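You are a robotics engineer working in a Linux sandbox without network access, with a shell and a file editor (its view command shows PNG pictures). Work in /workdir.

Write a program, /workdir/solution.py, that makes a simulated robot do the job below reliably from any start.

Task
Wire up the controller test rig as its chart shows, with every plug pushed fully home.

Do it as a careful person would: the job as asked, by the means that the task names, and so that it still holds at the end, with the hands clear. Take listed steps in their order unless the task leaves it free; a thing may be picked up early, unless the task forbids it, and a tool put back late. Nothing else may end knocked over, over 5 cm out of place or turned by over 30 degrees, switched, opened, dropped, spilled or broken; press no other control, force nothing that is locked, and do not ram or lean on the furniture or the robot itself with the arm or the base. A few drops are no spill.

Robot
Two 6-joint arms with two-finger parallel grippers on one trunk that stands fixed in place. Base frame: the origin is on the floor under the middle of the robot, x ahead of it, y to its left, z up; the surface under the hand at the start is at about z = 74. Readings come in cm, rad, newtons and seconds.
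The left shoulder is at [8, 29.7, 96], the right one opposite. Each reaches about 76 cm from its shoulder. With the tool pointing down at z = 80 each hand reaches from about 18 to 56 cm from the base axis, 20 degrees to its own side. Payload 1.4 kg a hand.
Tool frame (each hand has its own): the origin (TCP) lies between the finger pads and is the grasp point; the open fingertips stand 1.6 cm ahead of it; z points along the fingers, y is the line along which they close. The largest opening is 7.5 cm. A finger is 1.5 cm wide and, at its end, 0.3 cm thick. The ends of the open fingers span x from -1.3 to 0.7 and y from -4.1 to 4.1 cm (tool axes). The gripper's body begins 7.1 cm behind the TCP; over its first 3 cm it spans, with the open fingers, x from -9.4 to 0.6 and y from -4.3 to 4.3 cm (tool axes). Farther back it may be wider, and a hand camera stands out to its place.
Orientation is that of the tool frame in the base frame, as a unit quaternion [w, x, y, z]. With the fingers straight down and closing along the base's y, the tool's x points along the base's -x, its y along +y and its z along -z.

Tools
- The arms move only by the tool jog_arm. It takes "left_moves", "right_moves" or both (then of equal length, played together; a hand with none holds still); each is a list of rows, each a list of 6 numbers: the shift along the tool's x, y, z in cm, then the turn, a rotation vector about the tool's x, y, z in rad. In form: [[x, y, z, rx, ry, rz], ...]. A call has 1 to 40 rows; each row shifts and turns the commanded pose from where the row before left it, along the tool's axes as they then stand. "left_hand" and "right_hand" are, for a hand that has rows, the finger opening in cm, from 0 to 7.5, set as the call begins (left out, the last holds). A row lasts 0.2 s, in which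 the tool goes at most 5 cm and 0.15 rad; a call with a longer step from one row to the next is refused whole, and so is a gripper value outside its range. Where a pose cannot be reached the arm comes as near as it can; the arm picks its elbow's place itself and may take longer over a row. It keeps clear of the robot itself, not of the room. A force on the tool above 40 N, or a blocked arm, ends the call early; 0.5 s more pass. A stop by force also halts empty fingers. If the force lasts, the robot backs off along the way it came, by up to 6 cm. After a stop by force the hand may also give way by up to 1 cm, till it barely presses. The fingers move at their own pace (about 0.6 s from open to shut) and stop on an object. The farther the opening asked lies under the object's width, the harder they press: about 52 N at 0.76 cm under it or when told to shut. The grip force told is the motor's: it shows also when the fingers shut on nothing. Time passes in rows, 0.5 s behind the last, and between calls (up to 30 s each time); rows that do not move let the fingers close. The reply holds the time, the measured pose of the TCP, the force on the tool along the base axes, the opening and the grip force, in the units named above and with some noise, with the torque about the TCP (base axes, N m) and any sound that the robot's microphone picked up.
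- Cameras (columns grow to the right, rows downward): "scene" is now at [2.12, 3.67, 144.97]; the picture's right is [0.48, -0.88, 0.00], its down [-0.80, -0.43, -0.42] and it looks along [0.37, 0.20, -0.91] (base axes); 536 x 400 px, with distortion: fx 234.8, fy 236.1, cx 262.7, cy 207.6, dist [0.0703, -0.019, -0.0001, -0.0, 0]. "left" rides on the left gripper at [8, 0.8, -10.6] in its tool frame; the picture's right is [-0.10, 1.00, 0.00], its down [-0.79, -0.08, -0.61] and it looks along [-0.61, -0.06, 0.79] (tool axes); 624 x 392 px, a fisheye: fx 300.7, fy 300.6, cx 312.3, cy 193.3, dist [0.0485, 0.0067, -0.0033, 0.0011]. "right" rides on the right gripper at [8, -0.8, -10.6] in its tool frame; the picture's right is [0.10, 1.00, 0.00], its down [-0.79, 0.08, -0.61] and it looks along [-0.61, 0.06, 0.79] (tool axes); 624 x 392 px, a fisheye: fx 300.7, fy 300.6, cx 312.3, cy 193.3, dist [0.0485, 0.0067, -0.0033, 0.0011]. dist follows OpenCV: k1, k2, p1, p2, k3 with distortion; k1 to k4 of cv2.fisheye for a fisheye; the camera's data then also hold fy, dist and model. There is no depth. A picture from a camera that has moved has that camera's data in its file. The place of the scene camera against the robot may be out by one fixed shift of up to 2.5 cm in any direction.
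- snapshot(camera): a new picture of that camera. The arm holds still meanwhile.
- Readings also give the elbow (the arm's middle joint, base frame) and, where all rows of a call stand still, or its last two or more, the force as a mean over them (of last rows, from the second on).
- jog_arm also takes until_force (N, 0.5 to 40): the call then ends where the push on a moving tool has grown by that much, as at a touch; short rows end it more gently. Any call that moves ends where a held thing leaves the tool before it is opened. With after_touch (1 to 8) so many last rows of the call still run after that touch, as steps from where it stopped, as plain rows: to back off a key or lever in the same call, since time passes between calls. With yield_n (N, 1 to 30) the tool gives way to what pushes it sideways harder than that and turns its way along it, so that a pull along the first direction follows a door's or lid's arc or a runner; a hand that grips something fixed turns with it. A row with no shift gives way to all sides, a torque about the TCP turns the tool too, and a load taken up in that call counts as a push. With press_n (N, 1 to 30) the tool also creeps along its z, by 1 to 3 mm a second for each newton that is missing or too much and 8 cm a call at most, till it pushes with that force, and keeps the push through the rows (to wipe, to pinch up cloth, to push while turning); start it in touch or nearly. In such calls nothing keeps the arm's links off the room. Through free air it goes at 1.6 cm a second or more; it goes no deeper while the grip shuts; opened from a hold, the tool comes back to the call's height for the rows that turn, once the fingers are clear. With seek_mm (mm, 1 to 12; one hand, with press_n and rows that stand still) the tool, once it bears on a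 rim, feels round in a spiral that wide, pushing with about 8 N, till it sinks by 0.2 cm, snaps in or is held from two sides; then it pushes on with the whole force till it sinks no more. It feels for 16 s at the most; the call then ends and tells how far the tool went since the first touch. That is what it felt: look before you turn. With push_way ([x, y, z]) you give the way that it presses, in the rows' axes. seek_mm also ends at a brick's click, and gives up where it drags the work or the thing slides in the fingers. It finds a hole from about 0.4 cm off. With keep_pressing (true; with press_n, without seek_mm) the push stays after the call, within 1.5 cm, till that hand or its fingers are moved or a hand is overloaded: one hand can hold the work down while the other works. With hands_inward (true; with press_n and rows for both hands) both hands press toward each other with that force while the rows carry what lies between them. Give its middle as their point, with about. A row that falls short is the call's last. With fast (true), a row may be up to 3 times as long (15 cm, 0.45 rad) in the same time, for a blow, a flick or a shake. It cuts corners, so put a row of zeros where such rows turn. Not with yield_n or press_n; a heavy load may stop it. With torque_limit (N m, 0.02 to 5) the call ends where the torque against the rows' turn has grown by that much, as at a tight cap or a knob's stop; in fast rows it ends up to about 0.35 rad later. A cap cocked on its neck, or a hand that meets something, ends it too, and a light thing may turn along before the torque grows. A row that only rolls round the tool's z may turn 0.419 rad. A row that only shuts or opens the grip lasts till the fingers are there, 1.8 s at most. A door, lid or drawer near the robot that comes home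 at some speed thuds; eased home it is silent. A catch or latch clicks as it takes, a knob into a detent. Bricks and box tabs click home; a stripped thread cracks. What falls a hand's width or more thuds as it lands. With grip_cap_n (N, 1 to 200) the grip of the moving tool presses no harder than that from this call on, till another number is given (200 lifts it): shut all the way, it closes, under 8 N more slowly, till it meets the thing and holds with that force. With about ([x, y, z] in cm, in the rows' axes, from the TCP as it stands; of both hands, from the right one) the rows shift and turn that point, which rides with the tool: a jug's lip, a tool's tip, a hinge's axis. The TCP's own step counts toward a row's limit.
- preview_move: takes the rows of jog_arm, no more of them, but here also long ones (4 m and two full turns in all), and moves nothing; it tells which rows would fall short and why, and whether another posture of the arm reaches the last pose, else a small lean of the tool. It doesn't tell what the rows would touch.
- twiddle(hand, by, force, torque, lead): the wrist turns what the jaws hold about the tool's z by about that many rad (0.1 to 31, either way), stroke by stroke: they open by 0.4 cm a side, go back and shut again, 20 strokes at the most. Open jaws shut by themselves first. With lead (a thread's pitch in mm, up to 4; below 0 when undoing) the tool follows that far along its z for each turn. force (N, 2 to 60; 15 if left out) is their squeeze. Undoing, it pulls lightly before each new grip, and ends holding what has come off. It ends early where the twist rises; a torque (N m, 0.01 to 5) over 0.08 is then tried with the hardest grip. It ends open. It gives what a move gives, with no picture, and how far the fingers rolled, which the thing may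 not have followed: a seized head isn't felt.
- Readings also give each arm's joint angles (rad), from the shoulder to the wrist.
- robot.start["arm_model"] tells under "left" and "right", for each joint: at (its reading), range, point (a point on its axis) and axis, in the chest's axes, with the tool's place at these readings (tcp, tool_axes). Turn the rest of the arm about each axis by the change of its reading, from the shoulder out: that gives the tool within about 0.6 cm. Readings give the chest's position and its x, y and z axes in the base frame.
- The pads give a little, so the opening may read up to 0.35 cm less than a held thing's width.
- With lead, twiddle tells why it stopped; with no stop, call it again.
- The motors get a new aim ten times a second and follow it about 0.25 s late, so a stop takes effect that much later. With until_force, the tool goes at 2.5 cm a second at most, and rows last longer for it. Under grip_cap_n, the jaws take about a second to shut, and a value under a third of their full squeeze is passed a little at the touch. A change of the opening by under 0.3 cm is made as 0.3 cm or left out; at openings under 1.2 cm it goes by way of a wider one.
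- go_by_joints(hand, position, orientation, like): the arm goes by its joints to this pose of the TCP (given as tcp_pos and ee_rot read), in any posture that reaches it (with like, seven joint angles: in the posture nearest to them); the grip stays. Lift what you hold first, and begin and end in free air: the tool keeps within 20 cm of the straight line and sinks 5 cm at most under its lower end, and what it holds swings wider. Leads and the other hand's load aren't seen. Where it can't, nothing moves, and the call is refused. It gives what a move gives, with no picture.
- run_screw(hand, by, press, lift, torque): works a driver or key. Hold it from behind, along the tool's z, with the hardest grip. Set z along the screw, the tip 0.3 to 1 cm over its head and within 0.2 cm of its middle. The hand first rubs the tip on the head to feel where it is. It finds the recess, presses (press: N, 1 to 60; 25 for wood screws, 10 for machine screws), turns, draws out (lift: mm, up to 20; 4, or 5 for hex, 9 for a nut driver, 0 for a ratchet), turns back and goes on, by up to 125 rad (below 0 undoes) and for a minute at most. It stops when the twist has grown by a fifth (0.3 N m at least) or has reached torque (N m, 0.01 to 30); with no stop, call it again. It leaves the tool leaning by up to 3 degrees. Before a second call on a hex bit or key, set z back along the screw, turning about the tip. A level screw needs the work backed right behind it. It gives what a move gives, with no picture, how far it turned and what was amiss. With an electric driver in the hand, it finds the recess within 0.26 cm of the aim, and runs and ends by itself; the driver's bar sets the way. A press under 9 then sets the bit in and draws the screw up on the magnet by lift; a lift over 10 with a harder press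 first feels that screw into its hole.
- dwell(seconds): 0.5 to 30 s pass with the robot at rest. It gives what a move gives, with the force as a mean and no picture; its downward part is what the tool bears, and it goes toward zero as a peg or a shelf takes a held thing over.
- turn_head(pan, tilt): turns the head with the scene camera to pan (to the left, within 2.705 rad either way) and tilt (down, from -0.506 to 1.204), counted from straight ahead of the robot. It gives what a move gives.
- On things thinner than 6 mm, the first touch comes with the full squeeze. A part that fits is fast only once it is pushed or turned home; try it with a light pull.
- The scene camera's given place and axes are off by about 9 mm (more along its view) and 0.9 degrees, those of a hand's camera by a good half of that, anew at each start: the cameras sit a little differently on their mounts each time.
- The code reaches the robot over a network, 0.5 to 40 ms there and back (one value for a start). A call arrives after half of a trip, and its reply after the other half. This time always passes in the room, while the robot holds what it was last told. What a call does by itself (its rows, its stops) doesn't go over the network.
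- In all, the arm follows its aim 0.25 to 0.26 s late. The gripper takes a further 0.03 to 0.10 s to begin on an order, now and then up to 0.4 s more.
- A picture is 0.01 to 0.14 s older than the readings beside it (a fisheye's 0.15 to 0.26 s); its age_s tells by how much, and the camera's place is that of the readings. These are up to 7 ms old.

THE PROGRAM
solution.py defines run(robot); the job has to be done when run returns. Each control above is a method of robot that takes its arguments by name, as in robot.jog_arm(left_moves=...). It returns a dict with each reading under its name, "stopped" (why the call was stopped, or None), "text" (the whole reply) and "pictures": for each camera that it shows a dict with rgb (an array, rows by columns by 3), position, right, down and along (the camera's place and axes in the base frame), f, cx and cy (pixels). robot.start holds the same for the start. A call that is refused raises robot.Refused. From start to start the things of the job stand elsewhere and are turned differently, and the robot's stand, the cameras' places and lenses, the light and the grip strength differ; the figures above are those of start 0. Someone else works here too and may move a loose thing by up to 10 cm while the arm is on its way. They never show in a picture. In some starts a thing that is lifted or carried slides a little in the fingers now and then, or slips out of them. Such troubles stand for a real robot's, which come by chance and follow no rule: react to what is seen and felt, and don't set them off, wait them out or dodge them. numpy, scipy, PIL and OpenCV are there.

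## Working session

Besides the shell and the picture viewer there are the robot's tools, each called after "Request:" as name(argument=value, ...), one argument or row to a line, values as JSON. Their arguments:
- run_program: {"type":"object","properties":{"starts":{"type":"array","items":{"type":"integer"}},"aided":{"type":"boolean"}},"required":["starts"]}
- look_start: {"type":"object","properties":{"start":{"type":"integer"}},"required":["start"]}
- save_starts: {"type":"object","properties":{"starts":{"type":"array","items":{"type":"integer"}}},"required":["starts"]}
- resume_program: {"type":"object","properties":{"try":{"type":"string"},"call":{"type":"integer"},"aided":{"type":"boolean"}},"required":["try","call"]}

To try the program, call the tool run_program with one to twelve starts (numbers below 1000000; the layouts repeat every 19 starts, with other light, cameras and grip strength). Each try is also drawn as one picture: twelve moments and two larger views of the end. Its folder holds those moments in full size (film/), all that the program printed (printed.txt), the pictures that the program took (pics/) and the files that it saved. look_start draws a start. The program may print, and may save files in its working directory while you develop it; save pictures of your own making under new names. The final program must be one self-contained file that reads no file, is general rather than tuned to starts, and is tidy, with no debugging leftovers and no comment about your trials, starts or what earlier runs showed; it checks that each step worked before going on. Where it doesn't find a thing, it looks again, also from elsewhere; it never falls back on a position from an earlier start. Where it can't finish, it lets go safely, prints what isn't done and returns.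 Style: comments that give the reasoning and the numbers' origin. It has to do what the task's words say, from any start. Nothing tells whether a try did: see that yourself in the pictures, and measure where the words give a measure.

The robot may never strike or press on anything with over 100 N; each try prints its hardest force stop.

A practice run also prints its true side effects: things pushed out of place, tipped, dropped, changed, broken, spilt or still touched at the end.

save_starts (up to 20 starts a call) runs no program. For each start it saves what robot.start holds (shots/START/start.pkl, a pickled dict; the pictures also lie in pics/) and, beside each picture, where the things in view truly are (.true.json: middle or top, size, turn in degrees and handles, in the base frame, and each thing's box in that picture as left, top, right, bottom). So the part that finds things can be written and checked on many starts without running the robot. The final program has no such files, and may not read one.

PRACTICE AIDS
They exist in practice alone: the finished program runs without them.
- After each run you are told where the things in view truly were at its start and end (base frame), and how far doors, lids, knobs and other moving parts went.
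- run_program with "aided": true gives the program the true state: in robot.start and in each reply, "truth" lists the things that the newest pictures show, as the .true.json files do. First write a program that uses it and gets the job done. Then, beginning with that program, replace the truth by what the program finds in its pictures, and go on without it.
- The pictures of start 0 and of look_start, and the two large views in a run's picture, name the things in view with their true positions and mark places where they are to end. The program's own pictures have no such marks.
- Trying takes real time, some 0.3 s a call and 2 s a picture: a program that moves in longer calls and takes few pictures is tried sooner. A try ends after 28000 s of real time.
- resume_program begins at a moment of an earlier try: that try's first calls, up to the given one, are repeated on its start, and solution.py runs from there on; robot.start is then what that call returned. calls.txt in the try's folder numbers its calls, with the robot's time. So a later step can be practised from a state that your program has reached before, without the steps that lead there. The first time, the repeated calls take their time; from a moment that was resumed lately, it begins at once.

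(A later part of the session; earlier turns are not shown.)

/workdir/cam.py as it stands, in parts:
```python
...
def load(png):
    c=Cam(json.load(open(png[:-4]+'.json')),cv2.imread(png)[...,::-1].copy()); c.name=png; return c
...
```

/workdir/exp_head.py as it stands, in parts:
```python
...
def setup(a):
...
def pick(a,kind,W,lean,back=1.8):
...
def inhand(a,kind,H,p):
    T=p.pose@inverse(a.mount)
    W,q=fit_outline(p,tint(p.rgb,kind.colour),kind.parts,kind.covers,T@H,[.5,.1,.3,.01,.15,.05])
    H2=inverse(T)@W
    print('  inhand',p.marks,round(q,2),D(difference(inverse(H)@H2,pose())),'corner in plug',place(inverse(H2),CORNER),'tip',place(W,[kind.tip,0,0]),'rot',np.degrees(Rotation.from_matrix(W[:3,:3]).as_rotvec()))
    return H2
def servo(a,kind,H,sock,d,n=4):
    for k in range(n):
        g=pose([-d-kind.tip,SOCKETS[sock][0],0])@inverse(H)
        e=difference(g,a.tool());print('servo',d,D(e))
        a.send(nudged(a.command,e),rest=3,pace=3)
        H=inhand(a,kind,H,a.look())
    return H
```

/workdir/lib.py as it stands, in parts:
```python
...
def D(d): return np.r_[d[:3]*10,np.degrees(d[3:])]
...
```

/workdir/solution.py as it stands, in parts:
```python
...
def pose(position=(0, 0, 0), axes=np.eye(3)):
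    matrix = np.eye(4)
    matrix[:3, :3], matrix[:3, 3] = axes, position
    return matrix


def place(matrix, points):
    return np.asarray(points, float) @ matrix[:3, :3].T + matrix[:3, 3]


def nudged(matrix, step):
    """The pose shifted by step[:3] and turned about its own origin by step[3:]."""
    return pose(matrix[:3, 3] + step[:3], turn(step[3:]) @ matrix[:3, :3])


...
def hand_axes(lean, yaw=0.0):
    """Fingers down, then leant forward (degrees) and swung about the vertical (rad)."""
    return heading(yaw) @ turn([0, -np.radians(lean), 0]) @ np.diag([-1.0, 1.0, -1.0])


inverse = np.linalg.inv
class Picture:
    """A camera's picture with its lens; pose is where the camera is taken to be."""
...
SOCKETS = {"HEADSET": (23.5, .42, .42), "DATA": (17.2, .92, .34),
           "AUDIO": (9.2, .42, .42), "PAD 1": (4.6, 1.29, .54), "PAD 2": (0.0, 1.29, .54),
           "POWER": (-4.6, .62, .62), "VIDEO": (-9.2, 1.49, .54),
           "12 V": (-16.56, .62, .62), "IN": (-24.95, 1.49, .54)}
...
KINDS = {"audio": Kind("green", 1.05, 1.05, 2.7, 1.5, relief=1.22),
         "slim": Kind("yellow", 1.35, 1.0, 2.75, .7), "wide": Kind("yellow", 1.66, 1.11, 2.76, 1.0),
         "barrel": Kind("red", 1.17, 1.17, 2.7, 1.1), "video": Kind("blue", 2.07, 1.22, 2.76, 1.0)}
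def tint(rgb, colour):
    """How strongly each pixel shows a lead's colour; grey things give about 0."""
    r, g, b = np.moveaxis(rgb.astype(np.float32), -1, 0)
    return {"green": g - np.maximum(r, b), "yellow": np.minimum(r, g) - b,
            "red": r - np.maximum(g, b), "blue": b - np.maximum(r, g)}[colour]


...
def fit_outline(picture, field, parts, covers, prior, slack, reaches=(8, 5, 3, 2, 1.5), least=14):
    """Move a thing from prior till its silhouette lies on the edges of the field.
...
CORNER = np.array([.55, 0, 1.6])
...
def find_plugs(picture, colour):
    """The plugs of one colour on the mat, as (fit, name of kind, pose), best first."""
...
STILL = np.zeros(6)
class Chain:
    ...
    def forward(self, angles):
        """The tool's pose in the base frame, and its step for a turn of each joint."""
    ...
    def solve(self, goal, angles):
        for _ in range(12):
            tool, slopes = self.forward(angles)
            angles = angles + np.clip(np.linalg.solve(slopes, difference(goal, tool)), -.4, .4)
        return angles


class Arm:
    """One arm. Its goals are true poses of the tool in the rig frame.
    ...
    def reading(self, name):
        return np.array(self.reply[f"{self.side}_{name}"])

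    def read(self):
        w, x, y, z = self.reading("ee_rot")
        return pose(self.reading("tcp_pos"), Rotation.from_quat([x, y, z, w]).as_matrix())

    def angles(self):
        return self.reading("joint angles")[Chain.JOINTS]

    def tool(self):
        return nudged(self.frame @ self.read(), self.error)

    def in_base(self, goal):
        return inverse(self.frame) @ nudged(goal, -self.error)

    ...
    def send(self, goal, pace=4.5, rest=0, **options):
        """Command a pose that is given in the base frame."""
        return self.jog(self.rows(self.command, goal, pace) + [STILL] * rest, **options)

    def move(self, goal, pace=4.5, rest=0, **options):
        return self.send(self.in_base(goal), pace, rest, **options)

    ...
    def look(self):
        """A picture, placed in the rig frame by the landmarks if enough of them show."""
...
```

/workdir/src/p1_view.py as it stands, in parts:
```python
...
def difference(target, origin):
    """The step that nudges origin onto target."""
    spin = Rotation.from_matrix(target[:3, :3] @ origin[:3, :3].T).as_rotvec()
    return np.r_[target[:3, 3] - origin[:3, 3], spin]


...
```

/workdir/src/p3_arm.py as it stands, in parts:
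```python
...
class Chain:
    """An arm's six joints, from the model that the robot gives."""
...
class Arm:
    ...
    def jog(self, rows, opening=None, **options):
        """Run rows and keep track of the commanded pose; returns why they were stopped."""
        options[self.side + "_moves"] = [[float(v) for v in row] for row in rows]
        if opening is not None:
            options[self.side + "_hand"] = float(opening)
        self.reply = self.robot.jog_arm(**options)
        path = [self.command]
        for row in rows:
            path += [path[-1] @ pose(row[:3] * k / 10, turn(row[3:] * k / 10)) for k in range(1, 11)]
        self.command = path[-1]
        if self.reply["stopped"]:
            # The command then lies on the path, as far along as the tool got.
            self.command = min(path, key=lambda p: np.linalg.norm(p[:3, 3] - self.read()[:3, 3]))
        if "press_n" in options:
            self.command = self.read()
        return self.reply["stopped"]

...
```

View /workdir/v/a.png

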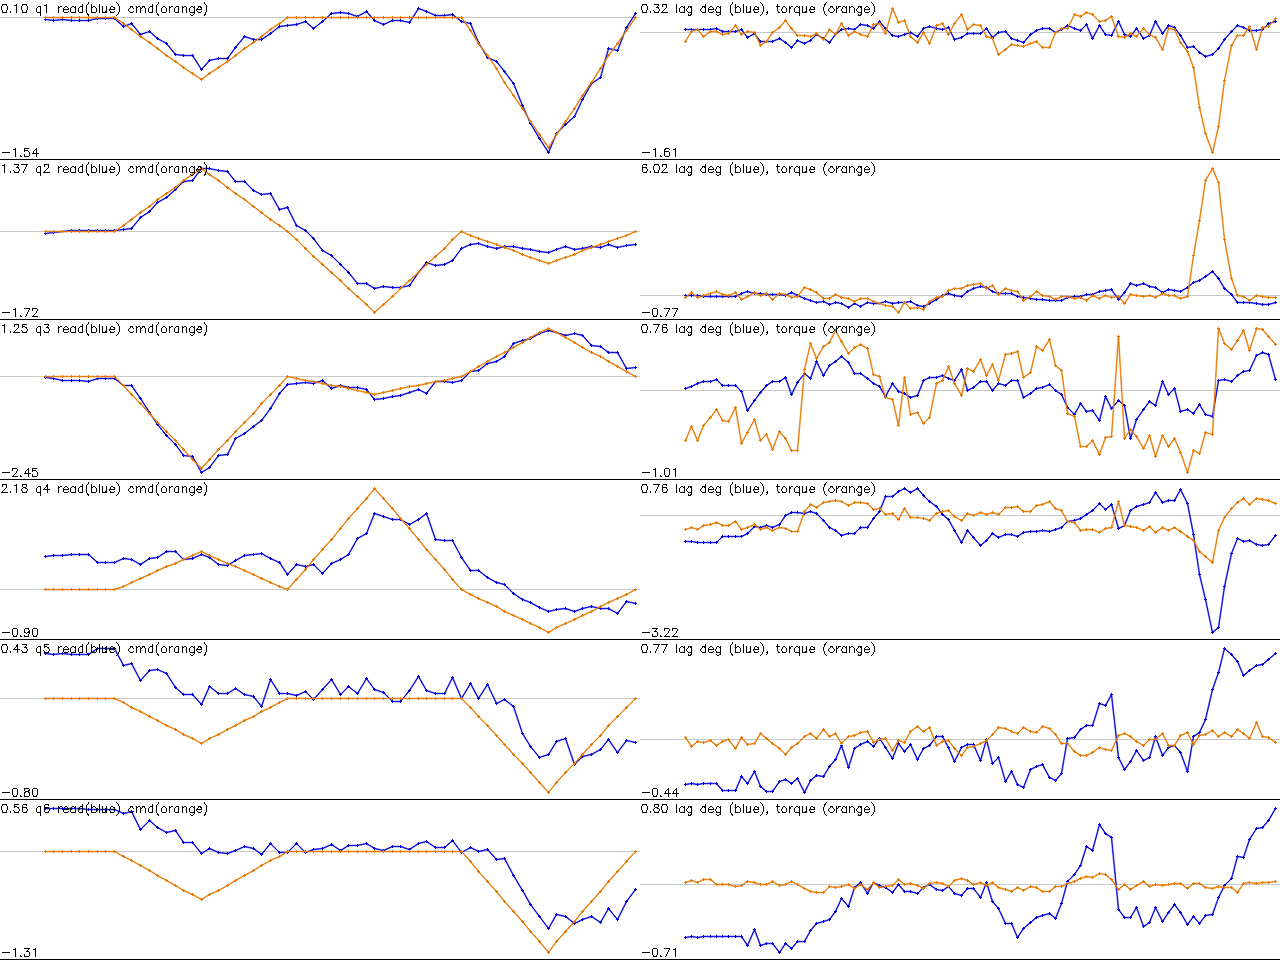

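```bash
cd /workdir; python -c "
import json;d=json.load(open('shots/8/pics/000_left.true.json'));print(type(d));print((d if isinstance(d,list) else list(d.items()))[:3])" | cut -c1-900
cat >> exp_head.py <<'E'
LOG=[]
_jog=Arm.jog
def jog(self,rows,opening=None,**o):
    r=_jog(self,rows,opening,**o)
    LOG.append(dict(side=self.side,command=self.command.copy(),read=self.read(),q=self.angles(),F=self.reading('ft_force'),M=self.reading('wrist_torque'),mean=self.reply.get(self.side+'_mean force'),n=len(rows),text=self.reply['text']))
    for l in self.reply['text'].split('\n'):
        if 'sound' in l or 'click' in l or 'heard' in l: print('   >>',l,[k for k in self.reply if 'left' not in k and 'right' not in k])
    return r
Arm.jog=jog
def snapshot(self):
    r=self.robot.snapshot(camera=self.side);self.truth=r.get('truth');return Picture(r['pictures'][self.side])
Arm.snapshot=snapshot
E
cat > exp.py <<'E'
K=np.array([320,350,350,18,18,18])*100.
def loaded(a,goal,F,at):
    q=a.chain.solve(goal,a.angles());t,J=a.chain.forward(q)
    return a.chain.forward(q+J.T@np.r_[F,np.cross(goal[:3,:3]@at,F)]/K)[0]
def truth(a,name,near):
    T=[t for t in a.truth if name in t['name']]
    t=min(T,key=lambda t:np.linalg.norm(np.array(t.get('centre',t.get('middle')))-[47.6,14.5,77.2]-near))
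    return np.array(t.get('centre',t.get('middle')))-[47.6,14.5,77.2]
def push(a,kind,name,H,sock,forces):
    for f in forces:
        W=a.tool()@H
        g=a.in_base(pose([W[0,3]+.15,SOCKETS[sock][0],0])@inverse(H))
        st=a.send(loaded(a,g,np.array([f,0,0]),H[:3,3]),pace=.5,rest=2)
        p=a.look();T=p.pose@inverse(a.mount)
        W,q=fit_outline(p,tint(p.rgb,kind.colour),kind.parts,kind.covers,T@H,[.5,.1,.3,.01,.15,.05]);H=inverse(T)@W
        tr=truth(a,name,W[:3,3])+[(kind.length-kind.tip)/2,-SOCKETS[sock][0],0]
        print('push',f,st,'F',a.reading('ft_force'),a.reading('wrist_torque'),'sh',W[:3,3]-[0,SOCKETS[sock][0],0],'true',tr,'rot',np.degrees(Rotation.from_matrix(W[:3,:3]).as_rotvec()),'c',place(inverse(H),CORNER))
    return H
def run(robot):
    a=Arm(robot,'left'); b=Arm(robot,'right')
    b.send(pose([32,-25,95],hand_axes(25)))
    p=setup(a)
    for name,sock,lean in (('wide','PAD 2',35),('slim','DATA',30),('audio','HEADSET',30)):
        kind=KINDS[name];W=max([f for f in find_plugs(p,kind.colour) if f[1]==name],key=lambda f:f[2][1,3])[2]
        H=pick(a,kind,W,lean)
        H=servo(a,kind,H,sock,2.0,1)
        H=servo(a,kind,H,sock,.4,2)
        H=push(a,kind,name,H,sock,[0,1,2,3,4,6,8,11,14,18,22,26,30,15,0,-4,0])
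        a.jog([STILL]*3,opening=kind.width+1.5)
        a.send(nudged(a.command,np.array([-2,0,3,0,0,0])),pace=1)
        a.move(pose([-18,12,17],hand_axes(3)),rest=3,opening=7.5)
        p=a.look()
        pickle.dump(LOG,open('log.pkl','wb'))
E
cat src/p*.py exp_head.py exp.py > solution.py
```

```text
<class 'dict'>
[('time_s', 0.0), ('things', [{'name': 'green lead', 'centre': [31.2, 38.5, 74.2], 'corners': [[26.8, 34.1, 74.2], [40.3, 35.9, 74.5], [38.2, 44.9, 74.5], [26.4, 41.3, 74.2]], 'top_z': 74.5, 'box': [384, -5, 472, 121]}, {'name': 'green audio plug', 'centre': [41.0, 45.5, 74.5], 'size': [1.1, 1.1, 4.2], 'yaw': -77.0, 'tilt': 90, 'foot_top_z': [74.0, 75.1], 'box': [462, 99, 472, 132]}, {'name': 'green audio plug', 'centre': [43.1, 36.6, 74.5], 'size': [1.1, 1.1, 4.2], 'yaw': -77.0, 'tilt': 90, 'foot_top_z': [74.0, 75.1], 'box': [402, 114, 413, 147]}, {'name': 'yellow lead', 'centre': [32.1, 26.6, 74.2], 'corners': [[38.6, 19.8, 74.5], [41.3, 28.6, 74.5], [28.0, 31.1, 74.2], [26.8, 24.4, 74.2]], 'top_z': 74.5, 'box': [286, 8, 381, 126]}, {'name': 'yellow slim data plug', 'centre': [43.7, 27.9, 74.5], 'size': [1.4, 1.0, 3.4], 'yaw': -107.0, 'tilt': 90, 'foot_top_z': [74.0, 75.0], 'box': [341
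```

```bash
cd /workdir; sed -i "s/T=\[t for t in a.truth if name in t\['name'\]\]/T=[t for t in (a.truth['things'] if isinstance(a.truth,dict) else a.truth) if name in t['name']]\n    if not T: return np.zeros(3)/" exp.py; cat src/p*.py exp_head.py exp.py > solution.py
```

```text
(no output)
```

Request:
run_program(
  starts=[8],
  aided=true,
)

```text
start 8: the program ran to its end; ended at 169 s after 168 calls; force stops 6, the hardest at 57 N; side effects: none; picture: runs/010_start8/film.png
truly, at the start (base frame, cm): green lead middle [31.2, 38.5, 74.2]; green audio plug middle [41.0, 45.5, 74.5], turned -77.0 degrees; green audio plug middle [43.1, 36.6, 74.5], turned -77.0 degrees; yellow lead middle [32.1, 26.6, 74.2]; yellow slim data plug middle [43.7, 27.9, 74.5], turned -107.0 degrees; yellow wide data plug middle [41.2, 19.0, 74.5], turned -107.0 degrees; red lead middle [27.3, 8.6, 74.2]; red barrel plug middle [39.1, 9.8, 74.6], turned -107.0 degrees; red barrel plug middle [36.3, 1.0, 74.6], turned -107.0 degrees; blue lead middle [29.2, -9.1, 74.2]; blue video plug middle [39.5, -3.2, 74.6], turned -83.0 degrees; blue video plug middle [40.6, -12.3, 74.6], turned -83.0 degrees; door lever middle [8.9, 52.2, 102.1], turned to -0.0 degrees (shut 0.0, open 40.0); stick module carton middle [37.0, -28.6, 75.0], turned -90.0 degrees; battery carton middle [46.0, -28.6, 74.9], turned -90.0 degrees; spares box left side middle [29.0, -37.2, 74.1], turned to 0.0 degrees (shut 90.0, open 0.0)
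truly, at the end (base frame, cm): green lead middle [31.2, 38.4, 74.2]; green audio plug middle [41.0, 45.5, 74.6], turned -77.0 degrees; green audio plug middle [43.2, 36.3, 74.5], turned -78.0 degrees; yellow lead middle [30.2, 17.1, 75.1]; yellow slim data plug middle [25.3, 30.8, 74.5], turned -36.0 degrees; yellow wide data plug middle [46.8, 14.5, 77.2], turned -90.0 degrees; red lead middle [27.3, 8.6, 74.2]; red barrel plug middle [39.1, 9.8, 74.6], turned -107.0 degrees; red barrel plug middle [36.3, 1.0, 74.6], turned -107.0 degrees; blue lead middle [29.2, -9.1, 74.2]; blue video plug middle [39.5, -3.2, 74.6], turned -83.0 degrees; blue video plug middle [40.6, -12.3, 74.6], turned -83.0 degrees; stick module carton middle [37.0, -28.6, 75.0], turned -90.0 degrees; spares box left side middle [29.0, -37.2, 74.1], turned to 0.0 degrees (shut 90.0, open 0.0); spares box left back ear middle [37.3, -37.2, 74.1], turned to 0.0 degrees (shut 90.0, open 0.0); battery carton middle [46.0, -28.6, 74.9], turned -90.0 degrees
truly, parts that move: door lever turns from 0 (shut) to 40 (open) degrees: -0 at the start, -0 to -0 on the way, -0 at the end; spares box left side turns from 90 (shut) to 0 (open) degrees: 0 at the start, 0 to 0 on the way, 0 at the end; spares box left back ear turns from 90 (shut) to 0 (open) degrees: 0 at the start, 0 to 0 on the way, 0 at the end
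58] c [-1.33  0.39 -0.77]
push 3 None F [ 0.1 -0.4 -0.6] [-0.02 -0.08 -0.01] sh [-10.47  -1.34  -0.04] true [-3.8 -1.7 -2.7] rot [-1.64 15.47  1.89] c [-1.03  0.46 -0.79]
push 4 None F [ 1.8  0.7 -1.4] [0.02 0.04 0.06] sh [-12.09  -1.12   0.44] true [-3.8 -1.7 -2.7] rot [-0.98 14.02  2.92] c [-0.68  0.56 -0.88]
push 6 None F [ 1.8  1.  -1.5] [-0.02  0.04  0.04] sh [-13.05  -0.86   0.61] true [-3.8 -1.7 -2.7] rot [-0.72 15.57  1.29] c [-0.22  0.55 -0.59]
push 8 None F [ 1.4  0.  -0.9] [0.01 0.01 0.05] sh [-12.89  -0.48   0.89] true [-3.8 -1.7 -2.7] rot [-0.68  9.5  -0.98] c [-0.44  0.43 -0.12]
push 11 None F [-0.1  1.  -1.2] [0.03 0.04 0.04] sh [-11.8   -0.25   1.29] true [-3.8 -1.7 -2.7] rot [ 0.03  4.55 -1.42] c [-0.34  0.4   0.06]
push 14 None F [-1.1 -0.4  0.5] [-0.01  0.    0.01] sh [-8.41 -0.11  1.83] true [-3.8 -1.7 -2.7] rot [ 0.45  5.16 -1.97] c [-0.4   0.38  0.01]
push 18 None F [-2.4 -0.5  1.6] [-0.03  0.08 -0.01] sh [-4.19 -0.19  1.49] true [-3.8 -1.7 -2.7] rot [ 0.86  0.72 -2.59] c [-0.4   0.38  0.01]
push 22 None F [-15.7   1.6  27. ] [-0.02 -0.35 -0.02] sh [-0.86 -0.11  1.34] true [-3.8 -1.7 -2.7] rot [ 0.14  1.85 -1.78] c [-0.4   0.38  0.01]
push 26 stopped in row 4 (left hand): the force on the tool passed its limit at 43 N (the readings are from after the stop); the commanded pose is now the measured one F [-0.8  0.5  0.5] [-0.01  0.04  0.  ] sh [-0.91 -0.13  1.37] true [-3.8 -1.7 -2.7] rot [ 0.31  3.74 -0.86] c [-0.4   0.38  0.01]
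push 30 stopped in row 10 (left hand): the force on the tool passed its limit at 45 N (the readings are from after the stop); the commanded pose is now the measured one F [-2.3  0.   4.5] [ 0.   -0.26  0.04] sh [-1.21 -0.23  0.94] true [-3.8 -1.7 -2.7] rot [-0.28  8.74 -0.66] c [-0.4   0.38  0.01]
push 15 stopped in row 6 (left hand): the force on the tool passed its limit at 45 N (the readings are from after the stop); the commanded pose is now the measured one F [-2.4  0.3 10.2] [ 0.18 -0.64 -0.01] sh [-1.94 -0.26  0.9 ] true [-3.8 -1.7 -2.7] rot [-0.32 14.33 -0.2 ] c [-0.4   0.38  0.01]
push 0 None F [2.2 1.5 0.1] [ 0.    0.01 -0.03] sh [-9.12 -1.43  0.99] true [-3.8 -1.7 -2.7] rot [-2.13 28.8   1.51] c [-0.1   0.41  0.09]
push -4 None F [ 1.9  0.6 -1.2] [ 0.04 -0.02  0.  ] sh [-16.53  -1.59   4.9 ] true [-3.8 -1.7 -2.7] rot [-2.89 24.87  0.92] c [ 0.17  0.52 -0.18]
push 0 None F [ 2.6 -0.4  0.1] [ 0.03 -0.01  0.01] sh [-21.66  -1.58   7.82] true [-3.8 -1.7 -2.7] rot [-2.85 23.51  1.72] c [ 0.19  0.47 -0.08]
```

```bash
cd /workdir; grep -n -v "^servo" runs/010_start8/printed.txt | cut -c1-215 | sed -n '4,68p'
```

```text
4:hover 17 1.0 [ 0.76 -0.26 -0.39  0.32  1.69 -0.41] [-1.85  0.4   1.97  0.02  0.95  0.65]
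5:hover 16 1.0 [ 0.09 -0.06  0.15 -0.01 -0.13 -0.01] [-2.39 -1.08  0.96 -0.26  0.38  0.45]
6:down stopped in row 6 (left hand): the force on the tool changed by as much as was asked; the commanded pose now lies on the row's line, as far along as the tool got [-2.39  1.12  2.06  0.23  0.78  0.22] [-3.5 -1.
7:at mat 15 1.0 [-0.02  0.03  0.01 -0.15 -0.6  -0.04] corner [-7.62  4.66  0.05]
8:gap 1.59 51.9
9:  inhand 14 0.97 [ 0.87 -0.14 -0.   -0.03 -0.21 -1.03] corner in plug [-1.87 -0.02 -0.57] tip [-4.81  3.82 -2.67] rot [  0.23   2.21 -18.08]
10:  inhand 18 0.95 [ 0.23 -0.03 -0.22  0.01  0.05 -0.02] corner in plug [-1.9  -0.02 -0.55] tip [-4.76  3.79  0.39] rot [  0.24   2.12 -18.04]
12:  inhand 20 0.95 [ 0.91  0.01 -0.07 -0.06 -1.02 -0.15] corner in plug [-2.   -0.02 -0.51] tip [-1.98 -0.03  0.11] rot [-0.11 -0.69 -0.83]
14:  inhand 18 0.95 [-0.49  0.08  0.14 -0.09  0.28  0.21] corner in plug [-1.94 -0.02 -0.53] tip [-0.2   0.19  0.02] rot [ 0.02 -0.    0.78]
16:  inhand 18 0.94 [ 0.74 -0.07 -0.12 -0.12 -0.5  -0.07] corner in plug [-2.02 -0.02 -0.5 ] tip [-0.27  0.15 -0.1 ] rot [-0.22 -0.28  0.57]
17:push 0 None F [-1.5  0.4  0. ] [-0.02 -0.06  0.  ] sh [-1.42  0.19 -0.06] true [-1.42  0.2  -0.1 ] rot [0.09 0.64 0.3 ] c [-1.99 -0.02 -0.51]
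18:push 1 None F [ 2.   0.  -0.5] [ 0.02  0.   -0.01] sh [-1.42  0.11 -0.04] true [-1.42  0.1   0.  ] rot [-0.06  0.47  0.49] c [-2.01 -0.02 -0.5 ]
19:push 2 None F [-1.4  1.2 -0.3] [ 0.03 -0.01  0.  ] sh [-1.3  -0.03  0.13] true [-1.22  0.    0.1 ] rot [-0.18  0.9   0.48] c [-1.92 -0.02 -0.53]
20:push 3 None F [ 0.7 -1.2  0.3] [ 0.02  0.04 -0.01] sh [-0.92 -0.15  0.3 ] true [-0.82 -0.2   0.2 ] rot [-0.47 -0.34  0.58] c [-1.89 -0.02 -0.54]
21:push 4 None F [-4.1  1.8  1.3] [-0.04  0.02  0.01] sh [-0.88 -0.14  0.19] true [-0.72 -0.2   0.2 ] rot [-0.16  0.11  0.8 ] c [-1.89 -0.02 -0.54]
22:push 6 None F [-5.7  1.2 -0.4] [0.02 0.02 0.05] sh [-0.82 -0.11  0.15] true [-0.72 -0.1   0.1 ] rot [-0.07  0.25  0.71] c [-1.92 -0.02 -0.54]
23:push 8 None F [-4.6  0.  -1.2] [ 0.02  0.17 -0.01] sh [-0.8  -0.05  0.01] true [-0.62 -0.1   0.  ] rot [-0.24  0.89  0.95] c [-1.89 -0.02 -0.54]
24:push 11 None F [-5.5 -0.6 -0.8] [-0.01  0.17  0.04] sh [-0.7  -0.06  0.  ] true [-0.52 -0.1   0.  ] rot [-0.21  0.62  0.81] c [-1.9  -0.02 -0.54]
25:push 14 None F [-8.5 -1.4 -4.1] [0.07 0.22 0.01] sh [-0.65 -0.05 -0.01] true [-0.52 -0.1   0.  ] rot [-0.26  0.65  0.99] c [-1.93 -0.02 -0.53]
26:push 18 None F [-12.2   1.1  -6.1] [-0.07  0.23  0.04] sh [-0.64 -0.04  0.  ] true [-0.52 -0.1   0.  ] rot [-0.33  0.55  1.07] c [-1.91 -0.02 -0.53]
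27:push 22 None F [-16.2   2.   -6. ] [-0.04  0.27 -0.01] sh [-0.42 -0.02 -0.01] true [-0.32  0.    0.  ] rot [-0.4   0.64  0.97] c [-1.95 -0.02 -0.52]
28:   >> heard: snap ['stopped', 'text', 'clock', 'chest position', 'chest axes', 'head pan, tilt', 'heard', 'truth', 'pictures']
29:push 26 None F [-13.9   0.9  -9.7] [-0.06  0.55 -0.03] sh [-0. -0. -0.] true [0.08 0.   0.  ] rot [-0.96  0.63  1.15] c [-1.94 -0.02 -0.52]
30:push 30 None F [-22.7  -0.3  -5.1] [-0.01  0.29 -0.02] sh [ 0.05  0.01 -0.01] true [0.08 0.   0.  ] rot [-0.75  0.83  0.66] c [-1.95 -0.02 -0.52]
31:push 15 None F [-13.3   2.   -2.8] [-0.06  0.17 -0.07] sh [ 0.05  0.   -0.01] true [0.18 0.   0.  ] rot [-0.62  0.99  0.55] c [-1.95 -0.02 -0.51]
32:push 0 None F [ 1.  -1.   2.2] [ 0.03 -0.02 -0.06] sh [ 0.06  0.   -0.02] true [0.08 0.   0.  ] rot [-0.3   0.56  0.61] c [-1.96 -0.02 -0.51]
33:push -4 None F [ 2.3 -1.   4.7] [ 0.01 -0.08 -0.06] sh [ 0.02  0.01 -0.01] true [0.08 0.   0.  ] rot [-0.22  0.5   0.79] c [-1.93 -0.02 -0.52]
34:push 0 None F [-2.7  0.2  2.7] [-0.01 -0.04 -0.04] sh [ 0.01  0.01 -0.01] true [0.08 0.   0.  ] rot [-0.09  0.7   0.58] c [-1.92 -0.02 -0.52]
35:hover 12 1.0 [ 0.08  0.24 -0.11  0.21  1.2  -0.26] [-9.67  0.15  2.43 -0.17  1.4  -0.83]
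36:hover 10 1.0 [-0.12  0.12 -0.03 -0.09 -0.05  0.42] [-7.86  1.34  0.01  0.12  1.46 -0.44]
37:down stopped in row 7 (left hand): the force on the tool changed by as much as was asked; the commanded pose now lies on the row's line, as far along as the tool got [-2.86  0.24  1.61 -0.11  1.06  0.09] [-2.8  1
38:at mat 9 1.0 [-0.08 -0.08  0.05 -0.34 -0.03 -0.31] corner [-4.88 13.16  0.01]
39:gap 1.27 52.3
40:  inhand 9 1.0 [ 3.48 -0.08 -0.12  0.05 -1.31 -0.31] corner in plug [-2.15 -0.01 -0.46] tip [-2.   13.56 -2.76] rot [0.08 0.9  9.97]
41:  inhand 12 1.0 [-0.25 -0.04  0.17  0.02 -0.33 -0.23] corner in plug [-2.13 -0.01 -0.46] tip [-1.95 13.54  0.2 ] rot [0.12 0.57 9.75]
43:  inhand 14 1.0 [ 0.28 -0.03 -0.08  0.01 -0.14 -0.  ] corner in plug [-2.16 -0.01 -0.45] tip [-2.38 17.51 -0.  ] rot [0.25 0.42 0.91]
45:  inhand 12 0.99 [-0.57 -0.09  0.29 -0.01 -0.31 -0.21] corner in plug [-2.1  -0.01 -0.46] tip [-0.05 17.27  0.34] rot [-0.22 -1.53 -0.15]
47:  inhand 12 0.98 [ 0.09  0.05 -0.04 -0.01 -0.07  0.1 ] corner in plug [-2.11 -0.01 -0.46] tip [-0.13 17.    0.16] rot [-0.29 -0.35 -0.41]
48:push 0 None F [-1.8  0.   0.3] [ 0.01 -0.02 -0.02] sh [-1.16 -0.19 -0.4 ] true [-1.18 -0.2  -0.3 ] rot [-0.36  1.72 -0.3 ] c [-2.16 -0.01 -0.44]
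49:push 1 None F [ 1.8 -0.1 -1. ] [-0.04  0.03  0.  ] sh [-1.73 -0.1  -0.71] true [-1.68 -0.1  -0.6 ] rot [-0.08  2.64 -0.15] c [-2.12 -0.01 -0.46]
50:push 2 None F [ 3.  -0.6 -1.1] [-0.02  0.04 -0.02] sh [-1.88 -0.06 -0.47] true [-1.78  0.   -0.4 ] rot [ 0.03  1.11 -0.07] c [-2.11 -0.01 -0.47]
51:push 3 None F [ 2.4  0.  -1.1] [-0.01  0.07  0.01] sh [-1.69 -0.04 -0.17] true [-1.58  0.   -0.1 ] rot [0.08 0.53 0.  ] c [-2.09 -0.01 -0.48]
52:push 4 None F [-0.6  0.5  0. ] [-0.01  0.03  0.03] sh [-1.02  0.03  0.23] true [-0.87  0.    0.2 ] rot [ 0.15 -1.07 -0.06] c [-2.07 -0.01 -0.48]
53:push 6 None F [-5.3 -0.7 -0.2] [ 0.    0.   -0.03] sh [-0.63  0.05  0.01] true [-0.48  0.1   0.  ] rot [ 0.16 -0.04 -0.18] c [-2.05 -0.01 -0.49]
54:push 8 None F [-8.5 -0.3  0.8] [ 0.01 -0.02 -0.04] sh [-0.56  0.06  0.01] true [-0.48  0.1   0.  ] rot [ 0.18  0.05 -0.09] c [-2.04 -0.02 -0.49]
55:push 11 None F [-5.3 -0.9  3.6] [ 0.    0.07 -0.02] sh [-0.55  0.05  0.03] true [-0.37  0.1   0.  ] rot [ 0.39  0.58 -0.06] c [-2.03 -0.02 -0.5 ]
56:push 14 None F [-9.8 -1.   1.3] [ 0.03  0.08 -0.01] sh [-0.51  0.04  0.02] true [-0.37  0.1   0.  ] rot [ 0.39  0.5  -0.1 ] c [-2.04 -0.02 -0.5 ]
57:push 18 None F [-16.3  -1.   -0.2] [0.03 0.07 0.  ] sh [-0.39  0.    0.03] true [-0.28  0.    0.  ] rot [ 0.31  0.21 -0.18] c [-2.04 -0.02 -0.49]
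58:push 22 None F [-17.2  -0.1  -1.6] [0.02 0.19 0.03] sh [-0.28 -0.01  0.03] true [-0.18  0.    0.  ] rot [ 0.23  0.71 -0.16] c [-2.05 -0.02 -0.49]
59:   >> heard: snap ['stopped', 'text', 'clock', 'chest position', 'chest axes', 'head pan, tilt', 'heard', 'truth', 'pictures']
60:push 26 None F [-14.9  -0.3  -3.9] [ 0.01  0.41 -0.05] sh [ 0.02 -0.01  0.02] true [0.13 0.   0.  ] rot [ 0.2   0.41 -0.38] c [-2.03 -0.02 -0.49]
61:push 30 stopped in row 6 (left hand): the arm was blocked; the commanded pose is now the measured one F [-2.7  0.3  1.2] [ 0.   -0.07 -0.03] sh [ 0.04 -0.01  0.01] true [0.13 0.   0.  ] rot [ 0.23  0.46 -0.38] c 
62:push 15 None F [ 6.9  0.3 -0.5] [-0.02 -0.04 -0.01] sh [-0.   -0.01  0.03] true [0.13 0.   0.  ] rot [ 0.32  0.54 -0.3 ] c [-2.02 -0.02 -0.5 ]
63:   >> heard: pop ['stopped', 'text', 'clock', 'chest position', 'chest axes', 'head pan, tilt', 'heard', 'stops so far', 'truth', 'pictures']
64:push 0 None F [-1.8  0.5  0.9] [-0.01 -0.03 -0.01] sh [-10.59  -0.47  -2.75] true [-10.47  -0.5   -2.2 ] rot [-0.65 22.74 -0.21] c [-2.2  -0.02 -0.41]
65:push -4 None F [ 2.7 -0.6 -1.4] [-0.01  0.    0.04] sh [-21.57  -0.51   1.19] true [-21.58  -0.5    2.  ] rot [-0.81 26.17  0.41] c [-2.2  -0.02 -0.42]
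66:push 0 None F [ 1.  -0.8 -0.8] [-0.01 -0.03  0.06] sh [-22.83  -0.44   1.93] true [-22.88  -0.4    2.7 ] rot [-0.57 25.4   0.27] c [-2.21 -0.02 -0.42]
67:hover 6 0.0 [ 0.    0.   -0.03  0.07 -0.02 -0.  ] [-42.88 -49.87 -30.86  -6.18  33.81  -2.25]
68:hover 6 0.0 [0. 0. 0. 0. 0. 0.] [-42.37 -49.23 -17.69  -7.13  32.89  -2.01]
69:down stopped in row 7 (left hand): the force on the tool changed by as much as was asked; the commanded pose now lies on the row's line, as far along as the tool got [-43.47 -45.73  -0.79  -6.95  26.53  -0.75] [-
70:at mat 6 0.0 [0. 0. 0. 0. 0. 0.] corner [-13.12  25.86  -0.09]
71:gap 0.0 37.9
72:  inhand 7 0.0 [ 0. -0. -0.  0.  0. -0.] corner in plug [-1.8   0.   -0.52] tip [-9.88 26.75 -4.43] rot [-3.34 27.7  12.77]
73:  inhand 7 0.0 [ 0. -0.  0.  0.  0. -0.] corner in plug [-1.8   0.   -0.53] tip [-8.85 27.1  -1.82] rot [-3.49 28.58 12.58]
75:  inhand 9 0.0 [ 0.  0.  0. -0.  0. -0.] corner in plug [-1.8   0.   -0.53] tip [-2.77 23.74 -2.04] rot [-4.54  0.02  2.69]
```

```bash
cd /workdir; cat > t.py <<'E'
from lib import *
L=pickle.load(open('runs/010_start8/log.pkl','rb'));s=pickle.load(open('shots/8/start.pkl','rb'))
ch=Chain(s,'left');L=[l for l in L if l['side']=='left']
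for k,l in enumerate(L[:52]):
    q=ch.solve(l['read'],l['q']);c=ch.solve(l['command'],l['q']);t,J=ch.forward(q)
    F=l['mean'] if l['mean'] is not None else l['F']
    if np.linalg.norm(F)>5 or 'stopped' in l['text']: print(k,np.degrees(c-q),-J.T@np.r_[F,100*l['M']]/100,np.array(F),D(difference(l['command'],l['read'])),np.degrees(q[3]).round())
print([l['text'][:260] for l in L if 'blocked' in l['text']][:1])
E
python t.py
```

```text
4 [-0.34  0.29  0.04 -1.39 -0.25 -0.85] [-0.66  1.75  0.22 -0.    0.16 -0.05] [-3.5 -1.   7. ] [ 4.52  0.69  0.49 -0.07 -1.08 -0.51] -17.0
15 [-0.41  0.11  0.01 -5.09  0.7  -0.99] [-0.53 -0.92 -2.01 -1.12  0.18  0.  ] [-5.1   0.57 -0.1 ] [18.91 -2.88  8.34 -1.05 -4.68  0.02] -1.0
16 [-0.29 -0.25  0.02 -6.29  1.51 -0.84] [-0.52 -1.45 -2.39 -1.33  0.26  0.06] [-4.99  0.69 -1.09] [24.35 -3.92 13.76 -1.21 -6.39  0.5 ] -1.0
17 [-0.4  -0.35  0.07 -8.72  1.96 -1.14] [-0.89 -1.5  -2.29 -1.25  0.43 -0.04] [-4.99 -0.38 -1.48] [32.85 -5.45 19.71 -1.77 -8.77  0.69] -2.0
18 [ -0.43  -0.4   -0.26 -10.47   2.56  -1.04] [-1.5  -2.86 -3.8  -1.99  0.68  0.01] [-7.44 -0.9  -3.8 ] [ 41.03  -7.12  26.21  -2.3  -10.88   1.22] -2.0
19 [ -0.55  -0.56  -0.51 -13.06   3.28  -1.17] [-1.57 -4.76 -6.38 -3.24  0.87 -0.02] [-11.87   0.6   -6.62] [ 51.65  -8.62  35.64  -3.   -13.81   1.79] -2.0
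20 [ -0.59  -0.87  -0.47 -15.76   3.94  -1.2 ] [-1.95 -5.75 -8.17 -4.22  1.    0.08] [-15.87   1.35  -7.19] [ 60.58 -10.21  45.42  -3.78 -16.7    2.34] -2.0
21 [ -0.34  -1.04  -0.64 -17.98   5.25  -1.07] [-2.32 -6.38 -8.51 -4.46  1.27  0.05] [-15.67   0.35  -8.31] [ 68.17 -11.38  55.4   -4.01 -19.43   3.2 ] -3.0
22 [ -0.41  -0.78  -1.28 -21.07   6.16  -0.76] [ -3.22  -6.63 -10.39  -5.5    1.41   0.08] [-22.46   0.67  -6.74] [ 80.35 -13.25  66.55  -5.06 -22.83   4.27] -2.0
23 [ -0.39  -0.35  -0.55 -11.78   3.59  -0.84] [-1.24 -3.59 -5.85 -3.12  0.62  0.12] [-12.36   1.87  -3.32] [ 47.58  -6.72  31.27  -2.22 -12.66   2.03] -2.0
25 [-0.2   0.17  0.24  2.04 -0.72 -0.74] [ 0.19  2.34  2.26  1.03 -0.21  0.04] [ 2.49 -0.35  4.57] [-9.53  4.44 -5.73  0.93  2.5  -0.79] -2.0
32 [-0.07 -0.23 -0.11 -1.8   0.19 -0.16] [ 0.17  2.66 -0.34 -0.71 -0.12  0.11] [-6.6   1.11 11.35] [ 8.92  0.14  4.16  0.01 -2.12  0.01] -3.0
43 [ 0.   -0.39 -0.25 -4.13 -0.16  0.13] [-0.03 -1.04 -2.17 -1.2   0.01  0.02] [-5.02 -0.22 -0.38] [19.49  0.25  9.78 -0.   -4.77  0.03] 2.0
44 [-0.19 -0.18 -0.65 -6.12 -0.39  0.09] [ 0.25 -0.88 -2.81 -1.66 -0.12  0.06] [-7.62  0.42  1.21] [29.4   1.37 13.66 -0.1  -6.96  0.07] 3.0
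45 [-0.07 -0.3  -0.5  -9.19 -0.56  0.22] [ 0.33 -0.68 -3.32 -2.12 -0.15  0.05] [-9.76  0.48  2.99] [ 40.61   0.23  19.33  -0.22 -10.01  -0.05] 3.0
46 [  0.05  -0.36  -0.73 -11.5   -0.67   0.15] [-0.03 -0.93 -3.24 -2.   -0.02  0.01] [-8.86 -0.44  1.93] [ 50.92  -0.42  25.93  -0.14 -12.6   -0.31] 3.0
47 [ -0.03  -0.7   -0.64 -14.71  -0.62   0.31] [ 0.08 -2.83 -6.43 -3.67 -0.06 -0.  ] [-15.45  -0.47  -0.09] [ 62.59   0.67  35.49  -0.04 -16.06  -0.09] 3.0
48 [ -0.01  -0.78  -0.86 -17.99  -0.61   0.34] [ 0.13 -3.93 -8.08 -4.59 -0.08 -0.04] [-18.49  -0.55  -1.3 ] [ 75.65   1.13  45.51   0.11 -19.65  -0.1 ] 4.0
49 [ -0.17  -0.96  -1.2  -20.54  -0.75   0.25] [ 0.23 -5.15 -8.11 -4.42 -0.11  0.06] [-15.57   0.08  -5.26] [ 85.99   2.36  56.85   0.15 -22.71  -0.13] 3.0
50 [ -0.19  -1.12  -1.15 -21.51  -0.94   0.16] [  0.34  -4.68 -10.65  -6.    -0.14   0.03] [-25.9   -0.14  -0.42] [ 90.09   2.16  58.95   0.1  -23.8   -0.29] 4.0
51 [ -0.04  -0.36  -1.25 -12.97  -0.57   0.37] [0.   1.18 2.78 1.61 0.02 0.01] [ 6.77  0.32 -0.2 ] [ 60.2    0.74  30.83  -0.11 -14.59   0.03] 5.0
['clock: 91.2\nleft_tcp_pos: [45.79, 31.62, 78.27]\nleft_ee_rot: [0.24, -0.001, 0.971, 0.008]\nleft_ft_force: [-2.7, 0.3, 1.2]\nleft_mean force: [-25.9, -0.14, -0.42]\nleft_wrist_torque: [0.0, -0.07, -0.03]\nleft_finger_gap: 1.27\nleft_grip_force: 52.2\nleft_joint angle']
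```

```bash
cd /workdir; python - <<'E'
s=open('src/p3_arm.py').read()
s=s.replace('''        if "press_n" in options:
''','''        if "press_n" in options or "now the measured one" in (self.reply["stopped"] or ""):
''')
open('src/p3_arm.py','w').write(s)
s=open('exp.py').read()
s=s.replace("[320,350,350,18,18,18]","[400,400,400,15,15,15]")
s=s.replace("""'c',place(inverse(H),CORNER))
""","""'c',place(inverse(H),CORNER))
        if snapped: break
""").replace("""        p=a.look();T=""","""        snapped=a.reply.get('heard')
        p=a.look();T=""")
s=s[:s.index('def run')]+'''
def builtin(a,kind,name,H,sock,**o):
    for k in range(2):
        way=a.tool()[0,:3]
        st=a.jog([STILL]*15,push_way=[float(v) for v in way],**o)
        print('builtin',o,st,a.reply.get('heard'),a.reading('ft_force'),a.reply.get(a.side+'_mean force'),[l for l in a.reply['text'].split('\\n') if not l.startswith(('left','right','chest','head '))])
        H=inhand(a,kind,H,a.look())
        if a.reply.get('heard'):break
    return H
def run(robot):
    a=Arm(robot,'left'); b=Arm(robot,'right')
    b.send(pose([32,-25,95],hand_axes(25)))
    for a,jobs in ((a,(('audio','AUDIO',30,-1,'seek'),('audio','HEADSET',30,1,'ff'))),(b,(('video','IN',35,-1,'press'),('video','VIDEO',35,1,'ff'),('barrel','12 V',40,-1,'ff')))):
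      p=setup(a)
      for name,sock,lean,side,how in jobs:
        kind=KINDS[name];W=max([f for f in find_plugs(p,kind.colour) if f[1]==name],key=lambda f:side*f[2][1,3])[2]
        H=pick(a,kind,W,lean)
        H=servo(a,kind,H,sock,2.5,1)
        H=servo(a,kind,H,sock,.4,2)
        if how=='ff':
            H=push(a,kind,name,H,sock,[2,4,6,8,11,14,17,20,23])
            H=push(a,kind,name,H,sock,[0])
        elif how=='seek': H=builtin(a,kind,name,H,sock,press_n=22,seek_mm=3)
        else: H=builtin(a,kind,name,H,sock,press_n=25)
        a.jog([STILL]*3,opening=kind.width+1.5)
        a.send(nudged(a.command,np.array([-2,0,3,0,0,0])),pace=1)
        a.move(pose([-18,12 if a.side=='left' else -18,17],hand_axes(3)),rest=3,opening=7.5)
        p=a.look()
        pickle.dump(LOG,open('log.pkl','wb'))
      if a.side=='left': a.send(pose([32,32,95],hand_axes(25)))
    print('.\\n'*700)
'''
open('exp.py','w').write(s)
E
cat src/p*.py exp_head.py exp.py > solution.py
```

```text
(no output)
```

Request:
run_program(
  starts=[8],
  aided=true,
)

```text
start 8: the program ran to its end; ended at 200 s after 178 calls; force stops 1, the hardest at 40 N; side effects: none; picture: runs/011_start8/film.png
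truly, at the start (base frame, cm): green lead middle [31.2, 38.5, 74.2]; green audio plug middle [41.0, 45.5, 74.5], turned -77.0 degrees; green audio plug middle [43.1, 36.6, 74.5], turned -77.0 degrees; yellow lead middle [32.1, 26.6, 74.2]; yellow slim data plug middle [43.7, 27.9, 74.5], turned -107.0 degrees; yellow wide data plug middle [41.2, 19.0, 74.5], turned -107.0 degrees; red lead middle [27.3, 8.6, 74.2]; red barrel plug middle [39.1, 9.8, 74.6], turned -107.0 degrees; red barrel plug middle [36.3, 1.0, 74.6], turned -107.0 degrees; blue lead middle [29.2, -9.1, 74.2]; blue video plug middle [39.5, -3.2, 74.6], turned -83.0 degrees; blue video plug middle [40.6, -12.3, 74.6], turned -83.0 degrees; door lever middle [8.9, 52.2, 102.1], turned to -0.0 degrees (shut 0.0, open 40.0); stick module carton middle [37.0, -28.6, 75.0], turned -90.0 degrees; battery carton middle [46.0, -28.6, 74.9], turned -90.0 degrees; spares box left side middle [29.0, -37.2, 74.1], turned to 0.0 degrees (shut 90.0, open 0.0)
truly, at the end (base frame, cm): green lead middle [34.8, 32.2, 75.2]; green audio plug middle [47.1, 38.0, 77.2], turned -90.0 degrees; green audio plug middle [44.1, 23.7, 74.6], turned -99.0 degrees; yellow lead middle [32.1, 26.6, 74.2]; yellow slim data plug middle [43.7, 27.9, 74.5], turned -107.0 degrees; yellow wide data plug middle [41.2, 19.0, 74.5], turned -107.0 degrees; red lead middle [32.9, 1.6, 74.8]; red barrel plug middle [39.8, 10.3, 74.6], turned -76.0 degrees; red barrel plug middle [46.4, -2.1, 77.1], turned -89.0 degrees; blue lead middle [34.9, -1.7, 74.4]; blue video plug middle [45.8, 5.1, 74.6], turned -83.0 degrees; blue video plug middle [45.1, -10.2, 74.6], turned -111.0 degrees; door lever middle [8.9, 52.2, 102.1], turned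 to -0.0 degrees (shut 0.0, open 40.0); stick module carton middle [37.0, -28.6, 75.0], turned -90.0 degrees; battery carton middle [46.0, -28.6, 74.9], turned -90.0 degrees; spares box left side middle [29.0, -37.2, 74.1], turned to 0.0 degrees (shut 90.0, open 0.0)
truly, parts that move: door lever turns from 0 (shut) to 40 (open) degrees: -0 at the start, -0 to -0 on the way, -0 at the end; spares box left side turns from 90 (shut) to 0 (open) degrees: 0 at the start, 0 to 0 on the way, 0 at the end; spares box left back ear turns from 90 (shut) to 0 (open) degrees: 0 at the start, 0 to 0 on the way, 0 at the end; spares box left lid wing turns from 90 (shut) to 0 (open) degrees: 0 at the start, 0 to 0 on the way, 0 at the end
0.8   0.06 -0.2 ] rot [ 0.35 -0.18  1.18] c [-1.28 -0.02 -0.64]
push 8 None F [-14.3  -2.1   8.5] [ 0.03 -0.03  0.01] sh [-1.21  0.09 -0.09] true [-0.8   0.06 -0.2 ] rot [0.28 0.17 0.28] c [-1.29 -0.   -0.62]
push 11 None F [-19.3  -3.6   8.1] [ 0.02 -0.04 -0.02] sh [-1.14  0.09 -0.14] true [-0.8   0.06 -0.2 ] rot [ 0.16 -0.63  0.5 ] c [-1.37 -0.   -0.6 ]
push 14 None F [-18.    0.4   6.4] [-0.04  0.03 -0.02] sh [-1.11  0.12 -0.14] true [-0.8   0.06 -0.2 ] rot [-0.01 -0.75  0.94] c [-1.4  -0.02 -0.59]
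push 17 None F [-23.1  -2.    6.2] [-0.04  0.05  0.01] sh [-1.01  0.15 -0.12] true [-0.8   0.06 -0.2 ] rot [-0.25 -1.11  1.46] c [-1.51 -0.03 -0.57]
push 20 None F [-24.3  -2.2   5.7] [-0.01  0.1   0.03] sh [-1.11  0.11 -0.1 ] true [-0.8   0.06 -0.2 ] rot [-0.07  0.95  0.13] c [-1.38 -0.01 -0.61]
push 23 None F [-16.3   3.3  -1.4] [-0.04  0.31  0.  ] sh [-1.16  0.13 -0.13] true [-0.4  -0.04 -0.2 ] rot [ 0.31 -2.38  0.49] c [-1.28 -0.02 -0.66]
push 0 None F [-7.3  1.7  4.7] [-0.02 -0.17  0.04] sh [-0.91  0.04  0.09] true [-0.4  -0.04 -0.1 ] rot [ 0.98 -0.99  0.1 ] c [-1.09 -0.01 -0.71]
.
.
.
.
.
.
.
.
.
.
.
.
.
.
.
.
.
.
.
.
.
.
.
.
.
.
.
.
.
.
.
.
.
.
.
.
.
.
.
.
.
.
.
.
.
.
.
.
.
.
.
.
.
.
.
.
.
.
.
.
.
.
.
.
.
.
.
.
.
.
.
.
.
.
.
.
.
.
.
.
.
.
.
.
.
.
.
.
.
.
.
.
.
.
.
.
.
.
.
.
.
.
.
.
.
.
.
.
.
.
.
.
.
.
.
.
.
.
.
.
.
.
.
.
.
.
.
.
.
.
.
.
.
.
.
.
.
.
.
.
.
.
.
.
.
.
.
.
.
.
.
.
.
.
.
.
.
.
.
.
.
.
.
.
.
.
.
.
.
.
.
.
.
.
.
.
.
.
.
.
.
.
.
.
.
.
.
.
.
.
.
.
.
.
.
.
.
.
.
.
.
.
.
.
.
.
.
.
.
.
.
.
.
.
.
.
.
.
.
.
.
.
.
.
.
.
.
.
.
.
.
.
.
.
.
.
.
.
.
.
.
.
.
.
.
.
.
.
.
.
.
.
.
.
.
.
.
.
.
.
.
.
.
.
.
.
.
.
.
.
.
.
.
.
.
.
.
.
.
.
.
.
.
.
.
.
.
.
.
.
.
.
.
.
.
.
.
.
.
.
.
.
.
.
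.
.
.
.
.
.
.
.
.
.
.
.
.
.
.
.
.
.
.
.
.
.
.
.
.
.
.
.
.
.
.
.
.
.
.
.
.
.
.
.
.
.
.
.
.
.
.
.
.
.
.
.
.
.
.
.
.
.
.
.
.
.
.
.
.
.
.
.
.
.
.
.
.
.
.
.
.
.
.
.
.
.
.
.
.
.
.
.
.
.
.
.
.
.
.
.
.
.
.
.
.
.
.
.
.
.
.
.
.
.
.
.
.
.
.
.
.
.
.
.
.
.
.
.
.
.
.
.
.
.
.
.
.
.
.
.
.
.
.
.
.
.
.
.
.
.
.
.
.
.
.
.
.
.
.
.
.
.
.
.
.
.
.
.
.
.
.
.
.
.
.
.
.
.
.
.
.
.
.
.
.
.
.
.
.
.
.
.
.
.
.
.
.
.
.
.
.
.
.
.
.
.
.
.
.
.
.
.
.
.
.
.
.
.
.
.
.
.
.
.
.
.
.
.
.
.
.
.
.
.
.
.
.
.
.
.
.
.
.
.
.
.
.
.
.
.
.
.
.
.
.
.
.
.
.
.
.
.
.
.
.
.
.
.
.
.
.
.
.
.
.
.
.
.
.
.
.
.
.
.
.
.
.
.
.
.
.
.
.
.
.
.
.
.
.
.
.
.
.
.
.
.
.
.
.
.
.
.
.
.
.
.
.
.
.
.
.
.
.
.
.
.
.
.
.
.
.
.
.
.
.
.
.
.
.
.
.
.
.
.
.
.
.
.
.
.
.
.
.
.
.
.
.
.
.
.
.
.
.
.
.
.
.
.
.
.
.
.
.
.
.
.
.
.
.
.
.
.
.
.
.
.
.
.
.
.
.
.
.
.
.
.
.
.
.
.
```

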